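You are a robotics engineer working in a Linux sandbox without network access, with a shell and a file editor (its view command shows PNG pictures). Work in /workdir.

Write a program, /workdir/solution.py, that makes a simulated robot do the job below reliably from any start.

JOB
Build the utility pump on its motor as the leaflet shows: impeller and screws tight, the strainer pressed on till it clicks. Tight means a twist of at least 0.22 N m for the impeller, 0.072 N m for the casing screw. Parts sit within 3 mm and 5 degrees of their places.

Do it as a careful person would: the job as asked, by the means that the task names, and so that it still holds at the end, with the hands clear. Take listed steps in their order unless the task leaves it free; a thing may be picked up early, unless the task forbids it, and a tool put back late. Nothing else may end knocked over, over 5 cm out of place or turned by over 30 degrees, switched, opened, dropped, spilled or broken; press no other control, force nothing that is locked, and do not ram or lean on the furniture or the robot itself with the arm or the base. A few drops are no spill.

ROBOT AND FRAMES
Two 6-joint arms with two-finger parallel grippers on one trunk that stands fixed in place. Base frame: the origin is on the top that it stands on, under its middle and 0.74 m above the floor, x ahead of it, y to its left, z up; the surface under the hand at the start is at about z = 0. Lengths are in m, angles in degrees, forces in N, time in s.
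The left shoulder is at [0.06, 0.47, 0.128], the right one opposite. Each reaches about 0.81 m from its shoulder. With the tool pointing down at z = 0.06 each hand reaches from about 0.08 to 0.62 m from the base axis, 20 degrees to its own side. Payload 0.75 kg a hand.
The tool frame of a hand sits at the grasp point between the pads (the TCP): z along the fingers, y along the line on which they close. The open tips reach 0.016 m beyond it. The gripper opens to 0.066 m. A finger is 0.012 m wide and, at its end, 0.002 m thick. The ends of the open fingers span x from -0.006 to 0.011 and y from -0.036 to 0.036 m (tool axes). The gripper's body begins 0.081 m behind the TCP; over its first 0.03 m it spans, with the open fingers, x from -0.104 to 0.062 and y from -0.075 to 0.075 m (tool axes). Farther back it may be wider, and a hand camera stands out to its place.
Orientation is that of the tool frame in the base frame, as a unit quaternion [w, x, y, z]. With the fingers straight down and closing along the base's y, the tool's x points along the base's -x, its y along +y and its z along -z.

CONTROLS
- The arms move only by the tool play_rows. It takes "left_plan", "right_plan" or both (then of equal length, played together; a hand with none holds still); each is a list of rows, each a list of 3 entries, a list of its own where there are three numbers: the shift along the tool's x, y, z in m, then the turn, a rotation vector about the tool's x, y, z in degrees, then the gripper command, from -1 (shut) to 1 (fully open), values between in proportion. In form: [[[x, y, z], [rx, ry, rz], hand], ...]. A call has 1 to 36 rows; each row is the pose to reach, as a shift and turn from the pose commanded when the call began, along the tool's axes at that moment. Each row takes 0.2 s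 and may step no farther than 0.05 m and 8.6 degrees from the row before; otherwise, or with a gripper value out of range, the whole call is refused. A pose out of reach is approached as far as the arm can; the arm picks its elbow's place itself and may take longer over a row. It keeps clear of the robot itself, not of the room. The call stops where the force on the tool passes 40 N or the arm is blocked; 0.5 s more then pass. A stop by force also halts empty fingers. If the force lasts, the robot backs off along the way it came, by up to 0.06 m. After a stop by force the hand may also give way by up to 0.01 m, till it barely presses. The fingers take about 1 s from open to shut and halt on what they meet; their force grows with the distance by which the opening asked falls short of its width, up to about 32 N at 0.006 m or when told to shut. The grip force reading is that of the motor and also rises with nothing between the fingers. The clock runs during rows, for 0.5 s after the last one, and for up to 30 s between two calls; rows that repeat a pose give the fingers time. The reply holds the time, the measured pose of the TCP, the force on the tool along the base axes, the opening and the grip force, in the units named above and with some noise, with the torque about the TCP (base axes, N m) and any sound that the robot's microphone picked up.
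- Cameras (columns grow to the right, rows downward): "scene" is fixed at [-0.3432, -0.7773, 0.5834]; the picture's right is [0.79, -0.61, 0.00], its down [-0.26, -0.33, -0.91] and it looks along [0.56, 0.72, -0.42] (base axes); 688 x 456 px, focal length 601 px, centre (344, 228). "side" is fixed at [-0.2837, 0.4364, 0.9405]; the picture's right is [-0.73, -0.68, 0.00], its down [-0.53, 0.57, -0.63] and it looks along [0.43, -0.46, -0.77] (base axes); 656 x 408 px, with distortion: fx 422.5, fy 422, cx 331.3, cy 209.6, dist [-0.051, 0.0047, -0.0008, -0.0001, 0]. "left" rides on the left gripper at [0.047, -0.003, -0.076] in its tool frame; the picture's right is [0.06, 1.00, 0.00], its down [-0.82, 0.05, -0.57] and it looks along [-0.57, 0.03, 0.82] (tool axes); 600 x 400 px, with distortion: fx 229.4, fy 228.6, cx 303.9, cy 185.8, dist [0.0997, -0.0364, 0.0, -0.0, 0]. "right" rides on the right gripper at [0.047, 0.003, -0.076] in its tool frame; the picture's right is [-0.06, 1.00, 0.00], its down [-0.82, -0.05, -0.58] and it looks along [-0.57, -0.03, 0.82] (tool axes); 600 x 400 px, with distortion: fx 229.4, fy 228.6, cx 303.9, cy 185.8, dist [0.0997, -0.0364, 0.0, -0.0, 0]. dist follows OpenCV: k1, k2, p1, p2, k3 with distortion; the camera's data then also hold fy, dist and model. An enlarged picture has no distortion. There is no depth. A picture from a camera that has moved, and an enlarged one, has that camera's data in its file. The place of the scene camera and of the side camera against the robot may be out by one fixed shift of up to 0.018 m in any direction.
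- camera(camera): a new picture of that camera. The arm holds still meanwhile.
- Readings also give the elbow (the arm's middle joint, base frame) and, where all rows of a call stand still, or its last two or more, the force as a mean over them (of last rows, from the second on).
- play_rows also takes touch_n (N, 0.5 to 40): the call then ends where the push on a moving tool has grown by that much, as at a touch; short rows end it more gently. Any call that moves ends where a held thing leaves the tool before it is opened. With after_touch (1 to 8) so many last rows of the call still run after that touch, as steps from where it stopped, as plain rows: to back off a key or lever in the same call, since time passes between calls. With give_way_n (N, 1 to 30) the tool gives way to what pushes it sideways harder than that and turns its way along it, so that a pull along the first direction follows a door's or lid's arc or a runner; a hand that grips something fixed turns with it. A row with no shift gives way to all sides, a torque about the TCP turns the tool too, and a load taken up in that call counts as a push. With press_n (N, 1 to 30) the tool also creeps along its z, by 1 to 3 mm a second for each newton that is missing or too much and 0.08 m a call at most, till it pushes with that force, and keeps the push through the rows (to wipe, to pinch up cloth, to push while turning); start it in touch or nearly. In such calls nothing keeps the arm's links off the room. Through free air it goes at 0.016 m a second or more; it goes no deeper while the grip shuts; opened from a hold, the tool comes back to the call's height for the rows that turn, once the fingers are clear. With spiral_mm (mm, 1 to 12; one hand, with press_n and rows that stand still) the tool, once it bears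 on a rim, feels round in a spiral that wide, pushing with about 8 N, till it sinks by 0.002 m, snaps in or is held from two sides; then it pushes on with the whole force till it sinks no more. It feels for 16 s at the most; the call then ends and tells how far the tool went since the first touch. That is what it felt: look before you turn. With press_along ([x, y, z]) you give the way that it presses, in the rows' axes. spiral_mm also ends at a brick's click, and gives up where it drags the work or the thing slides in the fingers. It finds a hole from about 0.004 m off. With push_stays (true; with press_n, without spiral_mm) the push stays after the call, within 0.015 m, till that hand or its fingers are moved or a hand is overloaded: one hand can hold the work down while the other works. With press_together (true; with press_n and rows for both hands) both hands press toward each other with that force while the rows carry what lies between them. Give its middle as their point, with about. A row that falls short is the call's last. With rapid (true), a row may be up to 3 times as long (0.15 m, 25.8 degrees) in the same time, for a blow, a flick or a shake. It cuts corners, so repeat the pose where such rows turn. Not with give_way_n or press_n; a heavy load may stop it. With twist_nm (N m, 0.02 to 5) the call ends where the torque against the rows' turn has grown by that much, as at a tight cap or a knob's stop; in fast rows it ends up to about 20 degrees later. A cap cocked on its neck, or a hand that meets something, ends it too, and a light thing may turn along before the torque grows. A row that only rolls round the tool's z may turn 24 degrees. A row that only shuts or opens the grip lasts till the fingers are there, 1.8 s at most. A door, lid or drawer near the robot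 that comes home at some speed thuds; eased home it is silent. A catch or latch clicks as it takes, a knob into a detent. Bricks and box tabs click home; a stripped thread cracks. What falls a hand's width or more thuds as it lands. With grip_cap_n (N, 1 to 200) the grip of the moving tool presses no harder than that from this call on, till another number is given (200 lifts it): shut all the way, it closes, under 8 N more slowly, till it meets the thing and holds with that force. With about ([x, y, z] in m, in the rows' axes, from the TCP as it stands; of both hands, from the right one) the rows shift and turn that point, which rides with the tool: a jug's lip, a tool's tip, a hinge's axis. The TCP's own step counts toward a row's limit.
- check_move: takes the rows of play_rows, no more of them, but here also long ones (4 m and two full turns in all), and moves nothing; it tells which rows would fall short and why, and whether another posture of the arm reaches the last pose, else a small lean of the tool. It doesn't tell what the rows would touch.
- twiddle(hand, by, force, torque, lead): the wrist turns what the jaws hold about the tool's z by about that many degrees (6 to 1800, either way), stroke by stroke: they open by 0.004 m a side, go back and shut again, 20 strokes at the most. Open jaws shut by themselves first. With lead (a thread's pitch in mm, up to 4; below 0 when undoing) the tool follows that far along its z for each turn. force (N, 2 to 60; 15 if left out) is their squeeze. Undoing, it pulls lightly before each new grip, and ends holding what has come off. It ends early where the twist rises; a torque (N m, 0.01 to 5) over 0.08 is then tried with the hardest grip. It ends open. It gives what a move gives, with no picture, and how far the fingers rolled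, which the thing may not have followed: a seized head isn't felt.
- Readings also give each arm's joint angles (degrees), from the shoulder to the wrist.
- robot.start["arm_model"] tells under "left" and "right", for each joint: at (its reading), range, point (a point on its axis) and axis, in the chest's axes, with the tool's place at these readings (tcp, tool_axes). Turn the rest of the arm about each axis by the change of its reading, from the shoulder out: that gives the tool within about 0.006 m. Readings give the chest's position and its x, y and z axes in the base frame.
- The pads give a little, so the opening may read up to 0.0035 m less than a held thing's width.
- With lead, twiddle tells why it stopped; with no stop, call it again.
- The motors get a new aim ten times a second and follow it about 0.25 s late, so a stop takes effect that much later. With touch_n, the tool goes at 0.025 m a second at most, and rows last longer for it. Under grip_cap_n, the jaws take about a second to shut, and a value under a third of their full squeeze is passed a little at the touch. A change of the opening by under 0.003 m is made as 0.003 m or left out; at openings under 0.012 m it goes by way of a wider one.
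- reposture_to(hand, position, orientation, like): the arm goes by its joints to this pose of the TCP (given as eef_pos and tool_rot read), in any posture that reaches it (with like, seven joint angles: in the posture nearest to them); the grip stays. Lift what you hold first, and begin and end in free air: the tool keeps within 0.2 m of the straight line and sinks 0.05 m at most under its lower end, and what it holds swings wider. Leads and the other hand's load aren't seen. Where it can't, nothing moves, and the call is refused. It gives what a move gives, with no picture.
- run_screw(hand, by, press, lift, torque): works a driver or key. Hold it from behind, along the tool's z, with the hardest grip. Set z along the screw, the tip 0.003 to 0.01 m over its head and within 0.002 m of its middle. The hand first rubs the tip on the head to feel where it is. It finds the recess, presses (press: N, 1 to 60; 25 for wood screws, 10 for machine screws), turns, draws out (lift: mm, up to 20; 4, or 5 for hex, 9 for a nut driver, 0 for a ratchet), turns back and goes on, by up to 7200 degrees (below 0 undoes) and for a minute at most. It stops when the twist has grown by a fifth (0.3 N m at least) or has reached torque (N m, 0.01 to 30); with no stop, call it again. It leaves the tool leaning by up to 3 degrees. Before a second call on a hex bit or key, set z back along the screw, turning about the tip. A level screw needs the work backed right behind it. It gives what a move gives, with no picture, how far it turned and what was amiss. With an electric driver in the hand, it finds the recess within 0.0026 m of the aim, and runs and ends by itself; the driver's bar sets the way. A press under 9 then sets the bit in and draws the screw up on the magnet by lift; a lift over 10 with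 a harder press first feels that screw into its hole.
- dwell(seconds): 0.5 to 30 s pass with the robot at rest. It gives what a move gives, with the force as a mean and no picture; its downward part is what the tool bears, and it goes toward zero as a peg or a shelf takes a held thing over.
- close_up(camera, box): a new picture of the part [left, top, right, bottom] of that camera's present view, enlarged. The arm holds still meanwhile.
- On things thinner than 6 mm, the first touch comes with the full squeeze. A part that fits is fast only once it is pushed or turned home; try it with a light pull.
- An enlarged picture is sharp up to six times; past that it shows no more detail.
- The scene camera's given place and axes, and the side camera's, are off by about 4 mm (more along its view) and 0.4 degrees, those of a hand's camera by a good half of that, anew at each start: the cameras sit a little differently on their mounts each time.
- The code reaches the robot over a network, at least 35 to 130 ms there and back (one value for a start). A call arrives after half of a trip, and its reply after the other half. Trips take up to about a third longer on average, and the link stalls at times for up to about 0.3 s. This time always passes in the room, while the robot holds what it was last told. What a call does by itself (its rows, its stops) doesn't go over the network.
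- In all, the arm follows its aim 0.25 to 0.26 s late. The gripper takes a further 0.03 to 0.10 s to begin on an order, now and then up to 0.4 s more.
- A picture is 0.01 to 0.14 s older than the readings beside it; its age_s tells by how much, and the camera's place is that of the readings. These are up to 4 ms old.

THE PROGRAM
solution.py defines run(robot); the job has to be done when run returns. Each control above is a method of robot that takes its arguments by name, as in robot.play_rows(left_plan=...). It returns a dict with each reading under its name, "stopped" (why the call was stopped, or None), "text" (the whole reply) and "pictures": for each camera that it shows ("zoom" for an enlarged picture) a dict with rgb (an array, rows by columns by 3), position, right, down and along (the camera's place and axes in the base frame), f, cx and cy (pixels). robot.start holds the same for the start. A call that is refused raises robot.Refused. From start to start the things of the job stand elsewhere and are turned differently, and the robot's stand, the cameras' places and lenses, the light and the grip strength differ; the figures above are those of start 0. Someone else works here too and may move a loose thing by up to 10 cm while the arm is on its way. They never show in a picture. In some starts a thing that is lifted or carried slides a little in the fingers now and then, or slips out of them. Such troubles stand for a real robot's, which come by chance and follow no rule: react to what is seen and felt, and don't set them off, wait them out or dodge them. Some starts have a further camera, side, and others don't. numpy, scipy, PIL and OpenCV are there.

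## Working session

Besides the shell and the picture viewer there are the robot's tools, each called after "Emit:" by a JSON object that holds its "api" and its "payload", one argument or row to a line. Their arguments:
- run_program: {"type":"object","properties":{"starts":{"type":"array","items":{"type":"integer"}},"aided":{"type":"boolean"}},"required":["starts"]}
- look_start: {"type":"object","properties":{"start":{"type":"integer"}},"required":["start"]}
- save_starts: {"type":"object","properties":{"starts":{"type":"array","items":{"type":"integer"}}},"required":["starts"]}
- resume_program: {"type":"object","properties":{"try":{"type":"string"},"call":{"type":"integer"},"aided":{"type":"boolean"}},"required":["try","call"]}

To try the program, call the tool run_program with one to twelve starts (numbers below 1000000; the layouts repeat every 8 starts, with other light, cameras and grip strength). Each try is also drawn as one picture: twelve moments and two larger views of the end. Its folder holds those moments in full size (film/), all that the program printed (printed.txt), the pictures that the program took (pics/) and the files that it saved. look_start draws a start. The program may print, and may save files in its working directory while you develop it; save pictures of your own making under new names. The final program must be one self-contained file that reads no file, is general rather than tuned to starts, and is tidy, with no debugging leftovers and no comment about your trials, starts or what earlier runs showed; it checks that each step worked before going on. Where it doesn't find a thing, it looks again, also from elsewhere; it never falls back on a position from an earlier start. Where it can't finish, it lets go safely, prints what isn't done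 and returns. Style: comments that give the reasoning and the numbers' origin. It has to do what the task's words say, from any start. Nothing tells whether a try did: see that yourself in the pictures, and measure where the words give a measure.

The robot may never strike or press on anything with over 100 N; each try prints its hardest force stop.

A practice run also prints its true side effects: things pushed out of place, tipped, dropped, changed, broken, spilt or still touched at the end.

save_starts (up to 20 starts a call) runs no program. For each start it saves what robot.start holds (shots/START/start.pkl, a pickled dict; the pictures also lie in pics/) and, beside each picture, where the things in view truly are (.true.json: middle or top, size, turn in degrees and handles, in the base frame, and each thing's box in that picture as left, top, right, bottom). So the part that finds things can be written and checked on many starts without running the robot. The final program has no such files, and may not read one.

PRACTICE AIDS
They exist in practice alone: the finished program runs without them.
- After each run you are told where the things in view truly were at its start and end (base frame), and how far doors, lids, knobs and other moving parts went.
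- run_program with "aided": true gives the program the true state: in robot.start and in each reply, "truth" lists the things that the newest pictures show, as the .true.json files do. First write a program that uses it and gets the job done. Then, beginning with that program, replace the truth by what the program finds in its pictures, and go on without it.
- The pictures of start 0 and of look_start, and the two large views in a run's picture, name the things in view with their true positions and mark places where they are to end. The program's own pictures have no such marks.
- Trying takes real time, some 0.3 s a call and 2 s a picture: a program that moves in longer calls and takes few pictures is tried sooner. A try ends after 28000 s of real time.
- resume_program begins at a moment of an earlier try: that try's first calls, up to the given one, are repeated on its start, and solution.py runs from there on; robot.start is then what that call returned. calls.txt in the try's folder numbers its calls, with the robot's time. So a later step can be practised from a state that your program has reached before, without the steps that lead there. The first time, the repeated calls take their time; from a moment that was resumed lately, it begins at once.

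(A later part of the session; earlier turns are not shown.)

```bash
cd /workdir; cat src/f_hands.py
```

```text
from e_cell import *  # BUILD-DROP


# ---------------------------------------------------------------------------------------
# Taking, carrying and setting down
# ---------------------------------------------------------------------------------------

PAD = np.array([3.5, 0, 12]) * MM  # the middle of the pads' last 8 mm, in the tool's frame
TIP_CORNERS = np.array([(8.8, 0, 16), (-0.8, 0, 15.7)]) * MM
HOVER = 40 * MM  # how far over its grasp the hand first looks at a part


class Grip:
    """How a part is taken, in mm and degrees.

    tips    the finger tips' height above its foot
    width   its width between the pads; they open by `spare` more
    aside   how far beside its axis the hand is
    turns   the headings that it allows, from the part's own; any, if there are none
    leans   how far the hand may lean
    rolls   the wrist is to turn it, so it has to lie on the tool's axis
    """

    def __init__(self, tips, width, spare=22, aside=0, turns=(), leans=(0, 8, 16, 24, 32), rolls=False):
        self.tips, self.width, self.aside = tips * MM, width * MM, aside * MM
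        self.opening, self.turns = min((width + spare) * MM, OPENING), np.array(turns)
        self.pad, self.leans = (np.zeros(3), (0,)) if rolls else (PAD, leans)


GRIPS = {
    SEAT: Grip(5, 22),
    SEAL: Grip(5, 19),
    IMPELLER: Grip(1.5, 56, rolls=True),
    # By its wall, clear of the rails. The wall has 24 facets, each as wide as a finger, which
    # can wedge in one and not come free; so the finger goes across the corner between two.
    GASKET: Grip(-4, 5.6, spare=10, aside=46.2, turns=[side + off for side in (0, 90, 180, 270) for off in (-7.5, 7.5)]),
    CASING: Grip(38, 37.6),  # by its neck
    SCREW: Grip(41, 9, spare=15),  # by its head
    DRIVER: Grip(71, 33.3, turns=(0, 180), rolls=True),  # by the flats, where the handle is widest
    STAND: Grip(24, 60, turns=(0, 90, 180, 270), leans=(0,)),  # the driver then just fits under the hand
    STRAINER: Grip(8, 52),
}


class Load:
    """A part in a hand: its pose in the tool's frame, and the place that it came from."""

    def __init__(self, part, held, origin, opening):
        self.part, self.held, self.origin, self.opening = part, held, origin, opening
        self.score = 1.0  # how well its outline has fitted in the hand
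        self.hole = 0.0  # where along its holder it stood, if in one
        self.riders = {}  # what stands in it, with poses in its frame


def grip_pose(point, heading, lean=0.0, pad=PAD):
    """The hand with its pads on the upright line through a point, and its tips at its height."""
    result = hand_pose((0, 0, 0), heading, lean)
    result[:3, 3] = point - np.r_[carry(result, pad)[:2], carry(result, TIP_CORNERS)[:, 2].min()]
    return result


def facing(held, foot, heading):
    """The upright pose at `foot` of a round part whose hand is to have a given heading."""
    turned = hand_pose((0, 0, 0), heading) @ held
    return pose(swing(turned[:3, 2], UP) @ turned[:3, :3], foot)


def tilt(place):
    return angle_between(place[:3, 2] * np.sign(place[2, 2]), UP)


def slipped(tool, held, slides, swings):
    """The places of a load that has slid down its axis (mm) and swung about the pads."""
    return [tool @ shift(*PAD) @ pose(spin([0, np.radians(swung), 0])) @ shift(*-PAD) @ held @ shift(z=-slide * MM)
            for slide in slides for swung in swings]


def fit_load(picture, tool, load, screens):
    """Fits a load where it last sat, and at other places too if that is in doubt."""
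    part, masked, spread = load.part, picture.masked, leeway(2, 3, 3, 3)
    if part.stands_in:  # the fingers' mask would cover most of a head or a handle
        picture.masked = 0 * masked
    if part is SCREW:
        # A highlight makes its shank look thinner, and so farther, than it is. Its
        # distance is better known from its head, which can't move across the pads.
        spread = spread + pinned(UP * SHANK, unit(np.cross(load.held[1, :3], UP)))
    seen = other = locate(picture, part.shape, [tool @ load.held], 0, spread, screens)
    if part is SCREW:
        guesses = slipped(tool, inverse(tool) @ seen.place, range(-3, 6), range(-8, 9))
        other = locate(picture, part.shape, guesses, 0.1 * MM, spread, screens, level=False)
    elif seen.score < 0.9 * load.score:
        guesses = slipped(tool, load.held, (0, -3, 3, -6), sorted(np.arange(-9, 9.1, 1.5), key=abs) if part.stands_in else (0,))
        other = locate(picture, part.shape, guesses, 5 * MM, spread, screens, level=False)
        load.score = other.score
    picture.masked = masked
    return other if other.merit() > 1.05 * seen.merit() else seen


class Hands(Cell):
    def __init__(self, robot):
        super().__init__(robot)
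        self.grasp = None  # the latest one, as (part, arm, lean, turn)
        self.spoilt = []  # grasps that were followed by trouble

    # ----- taking

    def find(self, part):
        """Where a part is; if that isn't known, it is looked for, first where it last was."""
        if part not in self.places:
            if part is SCREW:
                self.find_screw()
            else:
                self.search([part], next((place for missed, place in self.misses[::-1] if missed is part), None))
        if part not in self.places:
            raise Trouble(f"the {part.name} is nowhere to be seen")
        return self.places[part]

    def forget(self, part):
        self.misses.append((part, self.places.pop(part)))

    def find_screw(self):
        """Looks into each of the holder's holes in turn."""
        for _ in range(3):
            holder = self.find(HOLDER)
            arm = self.nearest_first(holder)[0]
            self.look_at(arm, carry(holder, UP * HOLDER.height), 0.22)
            if not self.look_again(arm, HOLDER, 0.02):
                continue
            holder = self.places[HOLDER]
            for x in HOLDER_HOLES:
                self.places[SCREW] = upright(holder) @ shift(x * MM, 0, SCREW.rests)
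                if self.look_again(arm, SCREW, 4 * MM):
                    return

    def look_again(self, arm, part, reach):
        """Measures a part's place anew, or forgets that place if the part isn't there."""
        place, holder = self.places[part], part.stands_in
        picture = arm.snap(*part.spots(place, reach))
        screens = self.screens(arm) + [(other.shape, at) for other, at in self.places.items() if other.stands_in is part]
        if holder:
            screens.append((holder.shape, self.places.get(holder, shift(*place[:2, 3]))))
        spread = leeway(3, 1, 2, 3) if holder else leeway(5, 3, 0.5, 3)
        seen = locate(picture, part.shape, [place], reach, spread, screens)
        if part is CASING:  # its round body would fit at any turn
            seen = fit_turn(picture, part, seen, spread)
        if seen.score < FAIR:
            self.forget(part)
            return False
        self.places[part] = seen.place if holder else upright(seen.place)
        return True

    def grasps(self, part, destination):
        """Ways to take a part, as (arm, lean, turn, the part's pose in the hand), best first.

        A hand that leans outward reaches farther, but an upright one grips better. The
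        same grasp has to reach the destination too, and should be unlike any that failed.
        """
        place, grip, choices = upright(self.places[part]), GRIPS[part], []
        point = place[:3, 3] + UP * grip.tips
        if part is GASKET and place[2, 3] < part.rests / 2:  # off its rails, the tips have to stay above the bench
            point[2] = place[2, 3] + 0.5 * MM
        for arm in self.arms:
            outward = arm.outward(point)
            turns = wrap(bearing(place[:3, 0]) - outward + grip.turns) if len(grip.turns) else range(-160, 161, 20)
            for lean, turn in ((lean, turn) for lean in grip.leans for turn in turns):
                heading = outward + turn
                grasp = grip_pose(point + polar(grip.aside, heading + 90), heading, lean, grip.pad)
                held = inverse(grasp) @ place
                poses = [grasp, shift(z=HOVER) @ grasp]
                if destination is not None:
                    foot = destination[:3, 3]
                    keeps_turn = part in (CASING, STAND)
                    poses.append((destination if keeps_turn else facing(held, foot, arm.outward(foot))) @ inverse(held))
                room = min(arm.room(each) for each in poses)
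                if room > 1 and self.clearance(arm, [grasp], grip.opening, (part, part.stands_in)) > 4 * MM:
                    alike = sum(int(old[2] == lean) + int(abs(old[3] - turn) < 15) for old in self.spoilt if old[:2] == (part, arm))
                    cost = (lean + abs(turn) / 10 + 3 * max(0, 12 - room) + 5 * alike
                            + 10 * apart(grasp, shift(*arm.chain.shoulder)))
                    choices.append((cost, arm, lean, turn, held))
        return [choice[1:] for choice in sorted(choices, key=lambda choice: choice[0])]

    def approach(self, part, destination):
        """Brings an open hand to 12 mm above its grasp, or tells that the part has gone."""
        self.find(part)
        for arm, lean, turn, held in self.grasps(part, destination):
            try:
                self.travel(arm, [shift(z=HOVER) @ self.places[part] @ inverse(held)], GRIPS[part].opening, HOVER)
                self.grasp = part, arm, lean, turn
                break
            except NoWay:
                continue
        else:
            del self.places[part]  # it is to be looked for anew, in case it lies elsewhere
            raise Trouble(f"neither arm can get at the {part.name}")
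        log("approach", part.name, arm.name, "lean %.0f" % tilt(held), "turn %.0f" % arm.rolled)  # BUILD-DROP
        within = 0.6 * MM if part.stands_in else 1 * MM
        for look in range(4):
            if not self.look_again(arm, part, 5 * MM if look or part is SCREW else 20 * MM):
                return None
            above = shift(z=12 * MM) @ self.places[part] @ inverse(held)
            if angle_between(above[:3, 0], arm.tool[:3, 0]) > 20:  # turned so far, it needs another grasp
                return None
            if look and np.linalg.norm((carry(arm.tool, PAD) - carry(above, PAD))[:2]) < 1.5 * within:
                break
            arm.land(above, PAD, within)
        return arm, held

    def take(self, part, destination=None):
        """Takes a part up, with whichever arm suits, and tells which that is."""
        for _ in range(4):
            found = self.approach(part, destination)
            if found:
                break
        else:
            raise Trouble(f"the {part.name} is never where it was seen")
        arm, held = found
        place, holder = self.places[part], part.stands_in
        if arm.sink_to((place @ inverse(held))[2, 3]) > 2.5 * MM:
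            raise Trouble(f"the fingers came down on the {part.name}")
        arm.shut()
        log("shut %.1f" % (arm.opening / MM), gap(place @ inverse(held), arm.tool)[:3] / MM, arm.force)  # BUILD-DROP
        if not -3.5 * MM < arm.opening - GRIPS[part].width < 2 * MM:  # the pads give that much
            arm.open_to(GRIPS[part].opening)
            raise Trouble(f"the fingers didn't shut on the {part.name} as they should")
        # The fingers centre the part; along the pads it stays where it was.
        actual = inverse(arm.tool) @ place
        actual[1, 3] = held[1, 3]
        arm.load = Load(part, actual, self.places.pop(part), arm.opening)
        arm.load.riders = {other: inverse(place) @ self.places.pop(other) for other in list(self.places) if other.stands_in is part}
        if holder is STAND:
            self.see_stand(arm, place)
        if holder is HOLDER:
            along = carry(inverse(self.places[HOLDER]), place[:3, 3])[0]
            arm.load.hole = min(HOLDER_HOLES, key=lambda x: abs(x * MM - along)) * MM
        if not (arm.rise(holder.height + 12 * MM, 4 * MM) if holder else arm.rise(30 * MM)):
            raise Trouble(f"the {part.name} didn't come up freely")
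        if holder:
            self.read_load(arm)
        return arm

    def see_stand(self, arm, driver):
        """Notes the place of the stand under the driver, which is to go back into it."""
        guess = shift(*driver[:2, 3], driver[2, 3] - DRIVER.rests)
        self.places[STAND] = upright(locate(
            arm.snap(*STAND.spots(guess)), STAND.shape, [guess @ turn_z(turn) for turn in STAND.turns],
            3 * MM, leeway(1, 1, 0.3, 4), [(DRIVER.shape, driver)]).place)

    # ----- carrying

    def carrying(self, arm):
        """Tells whether the fingers still have their load."""
        if arm.load and arm.opening < 0.6 * arm.load.opening:
            self.misses.append((arm.load.part, arm.tool @ arm.load.held))
            arm.load = None
        return arm.load is not None

    def loaded_arm(self):
        return next((arm for arm in self.arms if self.carrying(arm)), None)

    def read_load(self, arm, picture=None, screens=()):
        """Measures how the load sits in the fingers, where it may have slid or swung."""
        part, load = arm.load.part, arm.load
        if not self.carrying(arm):
            raise Trouble(f"the {part.name} has slipped out of the fingers")
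        seen = fit_load(picture or arm.snap(*part.spots(arm.tool @ load.held)), arm.tool, load, screens)
        if seen.score < (0.2 if part is SCREW else FAIR):  # a bright shank may not stand out from the bench
            raise Trouble(f"the {part.name} doesn't show in the fingers as it should")
        load.held = inverse(arm.tool) @ seen.place
        log("held", part.name, "%.2f" % seen.score, load.held[:3, 3] / MM, np.degrees(load.held[:2, 2]), "open %.1f" % (arm.opening / MM))  # BUILD-DROP

    def line_up(self, arm, target, heights, look):
        """Brings the load over a target pose, to one height after another. In between,
        `look(target)` measures both the load and the target anew, and returns the latter."""
        def hand(height):
            return shift(z=height) @ target @ inverse(arm.load.held)

        self.travel(arm, [arm.within_reach(hand(heights[0]))])
        for count, height in enumerate(heights[1:] + heights[-1:] * 3):
            target = look(target)
            log("line up", (arm.tool @ arm.load.held - target)[:3, 3] / MM)  # BUILD-DROP
            if count >= len(heights) - 1 and apart(arm.tool @ arm.load.held, target) < 0.7 * MM:
                break
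            arm.land(hand(height), arm.load.held[:3, 3], 0.5 * MM if height == heights[-1] else 1.5 * MM)
        return target

    # ----- setting down

    def press(self, arm, home, point, most, least=10):
        """Pushes a point of the hand down to where it is in the pose `home`, or until a click.

        The aim runs 6 mm ahead of the hand. Whenever that stalls, the arm is strained by
        5 N more: up to `least` once it is home, and up to `most` before.
        """
        floor, force, before = carry(home, point)[2], 0, np.inf
        arm.clicked = False
        for _ in range(24):
            ahead = max(carry(arm.tool, point)[2] - 6 * MM - floor, 0)
            joints = arm.joints_for(shift(z=ahead) @ home, arm.joints)
            if not arm.glide(joints + arm.lead(joints) + arm.strain(joints, -UP * force, point), 3) or arm.clicked:
                break
            height = carry(arm.tool, point)[2]
            log("  push", force, (carry(arm.tool, point) - carry(home, point)) / MM, arm.force)  # BUILD-DROP
            if before - height < 2.5 * MM:
                if force >= (least if height < floor + 1 * MM else most):
                    break
                force += 5
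            before = height
        # Without its strain the hand won't lurch when the fingers open.
        joints = arm.joints_for(shift(z=carry(arm.tool, point)[2] - floor) @ home, arm.joints)
        arm.glide(joints + arm.lead(joints, 0.0), 3)

    def let_go(self, arm, opening=None):
        part, arm.load = arm.load.part, None
        arm.open_to(opening or GRIPS[part].opening)
        arm.rise(HOVER)

    def lower_into(self, arm, shape, place, mouth, depth, heading=None):
        """Lowers the tip of a screw or the driver into a hole. The hole's `mouth` is a point
        of a shape that shows in the same pictures as the tip, so that errors of the camera's
        pose cancel. Returns that shape's place."""
        part = arm.load.part

        def look(target):
            nonlocal place
            picture = arm.snap(*part.spots(arm.tool @ arm.load.held), (carry(place, mouth), 25 * MM))
            self.read_load(arm, picture)
            seen = locate(picture, shape, [place], 5 * MM, leeway(2, 0.1, 0.3, 1), [(part.shape, arm.tool @ arm.load.held)])
            if seen.score < FAIR:
                raise Trouble(f"the hole for the {part.name} doesn't show")
            place = upright(seen.place)
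            return pose(target[:3, :3], carry(place, mouth))

        target = (pose(upright(arm.load.origin)[:3, :3], carry(place, mouth)) if heading is None
                  else facing(arm.load.held, carry(place, mouth), heading))
        for _ in range(3):
            target = self.line_up(arm, target, (40 * MM, 15 * MM, 6 * MM), look)
            short = arm.sink_to(target[2, 3] - 6 * MM, arm.load.held[:3, 3])
            # A tip that meets the rim may push the part up in the fingers instead of stopping them.
            self.read_load(arm, screens=[(shape, place)])
            miss = (arm.tool @ arm.load.held - target)[:3, 3]
            log("lowered", miss / MM, "%.1f" % (short / MM), arm.force)  # BUILD-DROP
            if miss[2] < -3.5 * MM and np.linalg.norm(miss[:2]) < 2.5 * MM:
                if arm.sink_to(target[2, 3] - depth, arm.load.held[:3, 3]) < depth / 3:
                    return place
            arm.rise(target[2, 3] + 15 * MM - (arm.tool @ arm.load.held)[2, 3], 4 * MM)
        raise Trouble(f"the {part.name} doesn't go into its hole")

    def set_down(self, arm, place):
        load = arm.load
        self.travel(arm, [shift(z=HOVER) @ place @ inverse(load.held)])
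        arm.come_down(place @ inverse(load.held), PAD, 8 * MM)
        if self.carrying(arm):
            self.places[load.part] = place
            self.places.update({other: place @ at for other, at in load.riders.items()})
            self.let_go(arm)

    def put_back(self, arm):
        """Returns the load to where it was taken from, turned as it was."""
        part, origin, holder = arm.load.part, arm.load.origin, arm.load.part.stands_in
        if holder is None:
            return self.set_down(arm, origin)
        mouth = np.array([arm.load.hole, 0, holder.height])
        for _ in range(3):  # the holder may have been moved meanwhile
            origin[:2, 3] = carry(self.find(holder), mouth)[:2]
            self.travel(arm, [arm.within_reach(shift(z=0.07) @ origin @ inverse(arm.load.held))])
            if self.look_again(arm, holder, 20 * MM):
                break
        # 14 mm up the driver's bit, its shank may catch on the rim; let go before that, it finds its own way.
        depth = 11 * MM if part is DRIVER else holder.height - part.rests - 2 * MM
        origin[:2, 3] = carry(self.lower_into(arm, holder.shape, self.find(holder), mouth, depth), mouth)[:2]
        self.places[part] = origin
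        self.let_go(arm)

    def lay_down(self):
        """The last resort for a load: onto the bench, at the clearest of some spots."""
        arm = self.loaded_arm()
        if arm:
            held = arm.load.held
            spots = [np.array([x, y * arm.side, 0]) for x in (0.15, 0.22, 0.29) for y in (0.2, 0.3, 0.4, 0.5)]
            self.set_down(arm, max((facing(held, spot, arm.outward(spot)) for spot in spots), key=lambda place: (
                arm.room(place @ inverse(held)) > 3, self.clearance(arm, [place @ inverse(held)]))))

    def push_with_tips(self, arm, point, heading, opening, most, least=10):
        """Pushes on a point with the finger tips, from straight above."""
        tips = TIP_CORNERS.mean(0)
        home = grip_pose(point, heading, 0, tips)
        self.travel(arm, [shift(z=height) @ home for height in (45 * MM, 65 * MM)], opening)
        arm.land(shift(z=15 * MM) @ home, tips, 0.8 * MM)
        self.press(arm, home, tips, most, least)
        arm.rise(HOVER + 5 * MM)
```

```bash
cd /workdir; cat src/e_cell.py
```

```text
from d_parts import *  # BUILD-DROP


# ---------------------------------------------------------------------------------------
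# The work place: what is where, and how to get about in it
# ---------------------------------------------------------------------------------------

BENCH_LOW, BENCH_HIGH = (-0.22, -0.62), (0.5, 0.62)  # a little more than the arms reach
# An outline in the right place has 0.5 to 0.9 of its length on edges, a wrong one under 0.3.
FAIR, SURE = 0.35, 0.5


class NoWay(Trouble):
    """An arm has not moved, as it would not have got there."""


def upright(place):
    return shift(*place[:3, 3]) @ turn_z(bearing(place[:3, 0]))


def apart(place, other):
    return float(np.linalg.norm((place - other)[:2, 3]))


def hand_points(opening):
    """Points on the hand's hull in the tool's frame. The body is the box that the robot's
    description gives; the fingers are (z, least x, most x, y beyond the pad)."""
    points = [(x, side * (opening / MM / 2 + y), z) for side in (1, -1)
              for z, low, high, out in ((16, -1, 9, 2), (-10, -11, 14, 14), (-30, -19, 17, 38), (-55, -25, 20, 42))
              for x in (low, high) for y in (0, out)]
    points += [(x, y, z) for x in np.linspace(-104, 62, 9) for y in np.linspace(-75, 75, 9) for z in (-81, -130)]
    return np.array(points) * MM


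def candidates(overhead, part, keep=3):
    """Where a picture, turned to look straight down, has the part's outline and colour."""
    eye, height = overhead.frame[:3, 3], part.rests + part.top
    guesses = [inverse(overhead.frame) @ shift(*eye[:2], height) @ turn_z(turn) for turn in part.turns]
    found = []
    for value, guess, ray in slide_search(overhead, part.outline, guesses, np.inf, keep=12):
        place = overhead.frame @ pose(guess[:3, :3], ray * (eye[2] - height)) @ shift(z=-part.top)
        if value > 0.12 and part.looks_right(overhead, place):
            if all(apart(place, other) > part.radius for other in found):
                found.append(place)
    return found[:keep]


def fit_turn(picture, part, seen, spread):
    """Fits a nearly round part anew, at the turn that suits its key best."""
    return locate(picture, part.shape, [best_turn(picture, part.key, seen.place)], 0, spread)


def fit_motor(picture, guess):
    """Fits the motor from a poor guess: first its round body, then the turn of its ears."""
    seen = locate(picture, MOTOR_BODY, nearer_and_farther(picture, guess, 0.08), 0.04, leeway(20, 20, 5), level=False)
    return fit_turn(picture, MOTOR, seen, leeway(20, 20, 5, 3))


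class Cell:
    """Only one arm works at a time; the other is parked at its side of the bench."""

    def __init__(self, robot):
        self.calibration = Calibration()
        self.arms = [Arm(robot, name, self.calibration) for name in ("left", "right")]
        self.places = {}  # where each thing on the bench was last seen
        self.misses = []  # (part, place) where a close look showed nothing of it
        self.built = []  # (part, its pose in the motor's frame)

    @property
    def motor(self):
        return self.calibration.motor()

    # ----- getting about

    def obstacles(self, without=()):
        """What stands on the bench, as upright boxes with round corners:
        (place, half its length and width, the corners' radius, its top)."""
        rows = []
        for part, place in self.places.items():
            if part is MOTOR:
                # The jig's plate and blocks, the flange with its spigot, the shaft and the ears.
                rows += [(self.motor, (0.086, 0.091), 0, 0.014), (self.motor, 0, 0.076, 0.055),
                         (self.motor, 0, MOTOR.radius, 0.11), (self.motor, 0, 0.02, MOTOR.rests + MOTOR.height)]
                rows += [(self.motor @ shift(*ear * MM), 0, 0.009, MOTOR.rests) for ear in EARS]
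                rows += [(self.motor, 0, built.bulk, MOTOR.rests + at[2, 3] + built.height) for built, at in self.built]
            elif part is HOLDER and part not in without:
                rows += [(place, (0.063, 0.02), 0, place[2, 3] + part.height),
                         (place, (0.04, 0), 0.01, place[2, 3] + SCREW.rests + SCREW.height)]
            elif part not in without:
                rows.append((place, 0, part.bulk, place[2, 3] + part.height))
        return rows

    def room_at(self, points, without=()):
        """The least distance from some points to anything on the bench."""
        least = 1.0
        for place, half, radius, top in self.obstacles(without):
            beyond = np.maximum(np.abs(carry(inverse(upright(place)), points)[:, :2]) - half, 0)
            least = min(least, np.maximum(np.linalg.norm(beyond, axis=1) - radius, points[:, 2] - top).min())
        return least

    def clearance(self, arm, poses, opening=None, without=()):
        """The same for a hand and its load, in any of some poses."""
        points = hand_points(arm.opening if opening is None else opening)
        if arm.load:
            points = np.r_[points, carry(arm.load.held, arm.load.part.foot)]
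        return self.room_at(np.concatenate([carry(place, points) for place in poses]), without)

    def route(self, arm, goal, below):
        """The lowest way to a pose, straight or up, across and down, that keeps 15 mm from
        everything (or as much as its ends do). The robot must not meet itself on it, nor on
        a way `below` its end."""
        start = arm.tool
        first, last = (min(self.clearance(arm, [end]) - 2 * MM, 15 * MM) for end in (start, goal))

        def lifted(end, height):
            return arm.within_reach(shift(z=max(0, height - end[2, 3])) @ end)

        def ways():
            yield [(goal, max(first, last))]
            for height in np.arange(min(start[2, 3], goal[2, 3]) + 0.02, 0.33, 0.025):
                yield [(lifted(start, height), first), (lifted(goal, height), 15 * MM), (goal, last)]
            # The mast stands at the origin, so a detour ahead of it may be the only way.
            for ahead in (0.16, 0.24):
                corner = arm.within_reach(pose(goal[:3, :3], (ahead, (start[1, 3] + goal[1, 3]) / 2, 0.24)))
                yield [(lifted(start, 0.24), first), (corner, 15 * MM), (lifted(goal, 0.24), 15 * MM), (goal, last)]

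        clear, toward_mast = 0, unit(goal[:3, 3] * (-1, -1, 0)) * 12 * MM  # a landing swerves that much
        for way in ways():
            path = [arm.joints]
            for corner, needed in way:
                leg = arm.line(corner, path[-1])
                if leg is None or self.clearance(arm, [arm.tool_at(joints) for joints in leg]) < needed:
                    break
                path += leg
            else:
                clear += 1  # low ways that differ by a little would all meet the robot alike
                onward = [path[-1]]
                for step in (-UP * below, -UP * below + toward_mast, toward_mast):
                    onward += arm.line(shift(*step) @ goal, onward[-1]) or []
                if (clear % 3 == 1 or len(way) > 3) and arm.would_reach(path[1:] + onward):
                    return path[1:]
        return None

    def go(self, arm, goals, opening=None, below=0.0):
        """Goes to the first of several poses that it can get to."""
        if arm.adrift:
            arm.anchor()
        for goal in goals:
            if arm.room(goal) > 1 and self.clearance(arm, [goal], opening) > 4 * MM:
                path = self.route(arm, goal, below)
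                if path:
                    return arm.follow(path, opening)
        raise NoWay(f"the {arm.name} arm finds no clear way")

    def park(self, arm):
        """Out of the other arm's way, and higher than anything on the bench."""
        spot = hand_pose((0.26, 0.42 * arm.side, 0.28), 0)
        if apart(arm.tool, spot) > 0.03 or arm.tool[2, 3] < 0.25:
            self.go(arm, [spot])

    def travel(self, arm, goals, opening=None, below=0.0):
        for other in self.arms:
            if other is not arm:
                self.park(other)
        self.go(arm, goals, opening, below)

    def look_at(self, arm, point, distance, turn=0.0, lean=0.0):
        """Takes the open hand to where its camera has a clear view of a point."""
        heading = arm.outward(point) + turn
        self.travel(arm, [arm.view(point, distance, heading, lean + more) for more in (0, 10, 20, 30)], OPENING)

    def nearest_first(self, place):
        return sorted(self.arms, key=lambda arm: apart(place, shift(*arm.chain.shoulder)))

    # ----- calibrating

    def read_fingers(self, arm):
        """Measures how the camera sits on the hand from where the finger tips show."""
        picture = arm.snap((carry(arm.tool, (0, 0, 5 * MM)), 0.065))
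        picture.masked[:] = 0
        seen = locate(picture, finger_shape(arm.opening), nearer_and_farther(picture, arm.tool, 0.1),
                      8 * MM, leeway(4, 4, 0.3, 0.3), level=False)
        seen.place = inverse(picture.frame) @ seen.place
        floor = np.r_[[0.3 * MM] * 3, np.radians([1.0] * 3)]
        return seen.score > SURE and self.calibration.update(
            lambda values: inverse(arm.errors(values)[2]), seen, arm.first, floor)

    def screens(self, arm):
        """What may hide other things from a hand's camera: the parts built on, and its load."""
        built = [(part.shape, self.motor @ place) for part, place in self.built]
        return built + ([(arm.load.part.shape, arm.tool @ arm.load.held)] if arm.load else [])

    def take_in(self, arm, picture, seen):
        """Corrects the calibration by a fit of the motor, if enough of that shows."""
        if seen.score < 0.4 or seen.count < 100:
            return False
        seen.place = inverse(picture.frame) @ seen.place
        self.calibration.loosen(arm.first, 0.05)
        return self.calibration.update(
            lambda values: inverse(arm.camera_at(arm.joints, values)) @ self.calibration.motor(values),
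            seen, arm.first, np.r_[[0.15 * MM] * 3, np.radians([0.35, 0.35, 0.15])])

    def read_motor(self, arm):
        """Keeps the calibration true in the posture that an arm has at the motor."""
        picture = arm.snap((self.motor[:3, 3], 0.125))
        return self.take_in(arm, picture, locate(picture, MOTOR.shape, [self.motor], 8 * MM, leeway(4, 4, 1, 1.5),
                                                 self.screens(arm), level=False))

    def find_motor(self, arm):
        """Looks along the middle of the bench until the motor shows with all its ears."""
        for x, y in ((0.16, 0.05), (0.24, 0.1), (0.14, -0.06), (0.14, 0.18), (0.28, -0.04)):
            target = np.array([x, y, MOTOR.rests])
            self.look_at(arm, target, 0.29)
            for rough in candidates(arm.snap().overhead(1 * MM, BENCH_LOW, BENCH_HIGH), MOTOR, 2):
                if apart(rough, shift(*target)) > 0.2:
                    continue
                self.look_at(arm, rough[:3, 3], 0.28)
                seen = fit_motor(arm.snap((rough[:3, 3], 0.17)), rough)
                if seen.score > 0.45:
                    self.calibration.place_motor(shift(z=MOTOR.rests - seen.place[2, 3]) @ seen.place)
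                    self.places[MOTOR] = self.motor
                    return
        raise Trouble("the motor is nowhere to be seen")

    def calibrate(self, arm):
        """Views the motor from postures unlike enough to tell the joints' errors apart.

        One false fit at the outset would make the true ones after it look false. If
        several are turned down, it therefore starts afresh, with the views that follow.
        """
        views = ((0.26, 0, 0), (0.24, -60, 0), (0.2, -30, 20), (0.24, 0, 30), (0.2, 30, 20),
                 (0.24, 60, 0), (0.18, 0, 5), (0.24, 30, 0), (0.24, -30, 0), (0.28, 0, 15))
        outset = self.calibration.values.copy(), self.calibration.doubt.copy()
        good, bad = 0, 0
        for distance, turn, lean in views * 3:
            try:
                self.look_at(arm, self.motor[:3, 3], distance, turn, lean)
            except NoWay:
                continue
            if good < 3:
                picture = arm.snap((self.motor[:3, 3], 0.16))
                taken = self.take_in(arm, picture, fit_motor(picture, self.motor))
            else:
                taken = self.read_motor(arm)
            good, bad = good + taken, bad + (not taken)
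            if good == 7:
                log(arm.name, "errors", self.calibration.values[arm.first:arm.first + 18] * np.r_[[1e3] * 3, [57.3] * 9, [1e3] * 3, [57.3] * 3], "motor", self.calibration.values[36:] * [1e3, 1e3, 1e3, 57.3])  # BUILD-DROP
                return
            if bad > max(good, 1):
                log("calibration starts afresh")  # BUILD-DROP
                self.calibration.values, self.calibration.doubt = (each.copy() for each in outset)
                good, bad = 0, 0
        raise Trouble(f"the {arm.name} hand's camera can't make out the motor")

    # ----- finding the parts

    def identify(self, arm, part, rough):
        """Fits a part in a close picture of a rough place; the wrong colour halves its score."""
        picture = arm.snap(*part.spots(rough, 0.03))
        guesses = [rough @ turn_z(turn) for turn in part.turns]
        if part is GASKET:  # someone may have moved it from its rails to the bench
            guesses.append(shift(z=-part.rests) @ rough)
        screens = [(part.stands_in.shape, shift(*rough[:2, 3]))] if part.stands_in else []
        spread = leeway(5, 3, 1.5 if part.stands_in else 0.5, 4)
        seen = locate(picture, part.shape, guesses, 0.02, spread, screens)
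        if part.key:
            seen = fit_turn(picture, part, seen, spread)
        seen.score *= 1.0 if part.looks_right(picture, seen.place) else 0.5
        log("identify", part.name, "%.2f" % seen.score, seen.count, seen.place[:3, 3] / MM, "%.0f" % bearing(seen.place[:3, 0]))  # BUILD-DROP
        return seen

    def viewpoints(self, near):
        """Hand poses to search from. The fingers leave a strip clear in the picture, 0.17 m
        deep on the bench, so the hands look inward from steps of a little less than that."""
        if near is not None:
            for distance, turn in ((0.32, 0), (0.3, 60), (0.3, -60)):
                arm = self.nearest_first(near)[0]
                heading = arm.outward(near[:3, 3]) + turn
                yield arm, [arm.view(near[:3, 3], distance, heading, lean) for lean in (0, 15, 30)]
        for strips in (((0.17, 0.1), (0.17, 0.24), (0.2, 0.38), (0.25, 0.5)),
                       ((0.26, 0.44), (0.24, 0.31), (0.1, 0.17), (0.26, 0.03), (0.27, 0.6))):
            for arm in self.arms:
                for x, y in strips:
                    yield arm, [hand_pose((x, y * arm.side, z), -90 * arm.side, lean)
                                for z, lean in ((0.29, 0), (0.26, 0), (0.29, 15))]

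    def search(self, parts, near=None):
        """Looks over the bench, first `near` a place, till it is sure of each part. Larger
        parts should come first, as smaller ones can be mistaken for a piece of them."""
        scores = dict.fromkeys(parts, FAIR)
        for arm, goals in self.viewpoints(near):
            wanted = [part for part in parts if scores[part] < SURE]
            if not wanted:
                break
            try:
                self.travel(arm, goals, OPENING)
            except NoWay:
                continue
            overhead = arm.snap().overhead(1 * MM, BENCH_LOW, BENCH_HIGH)
            for part in wanted:
                for rough in candidates(overhead, part):
                    if scores[part] >= SURE or any(apart(rough, place) < min(other.radius, 0.03) + part.radius
                                                   for other, place in self.places.items()
                                                   if other not in (part, part.stands_in, SCREW)):
                        continue
                    seen = self.identify(arm, part, rough)
                    seen.score -= 0.15 * sum(apart(seen.place, place) < 0.02 for missed, place in self.misses if missed is part)
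                    if seen.score > scores[part]:
                        scores[part], self.places[part] = seen.score, seen.place
```

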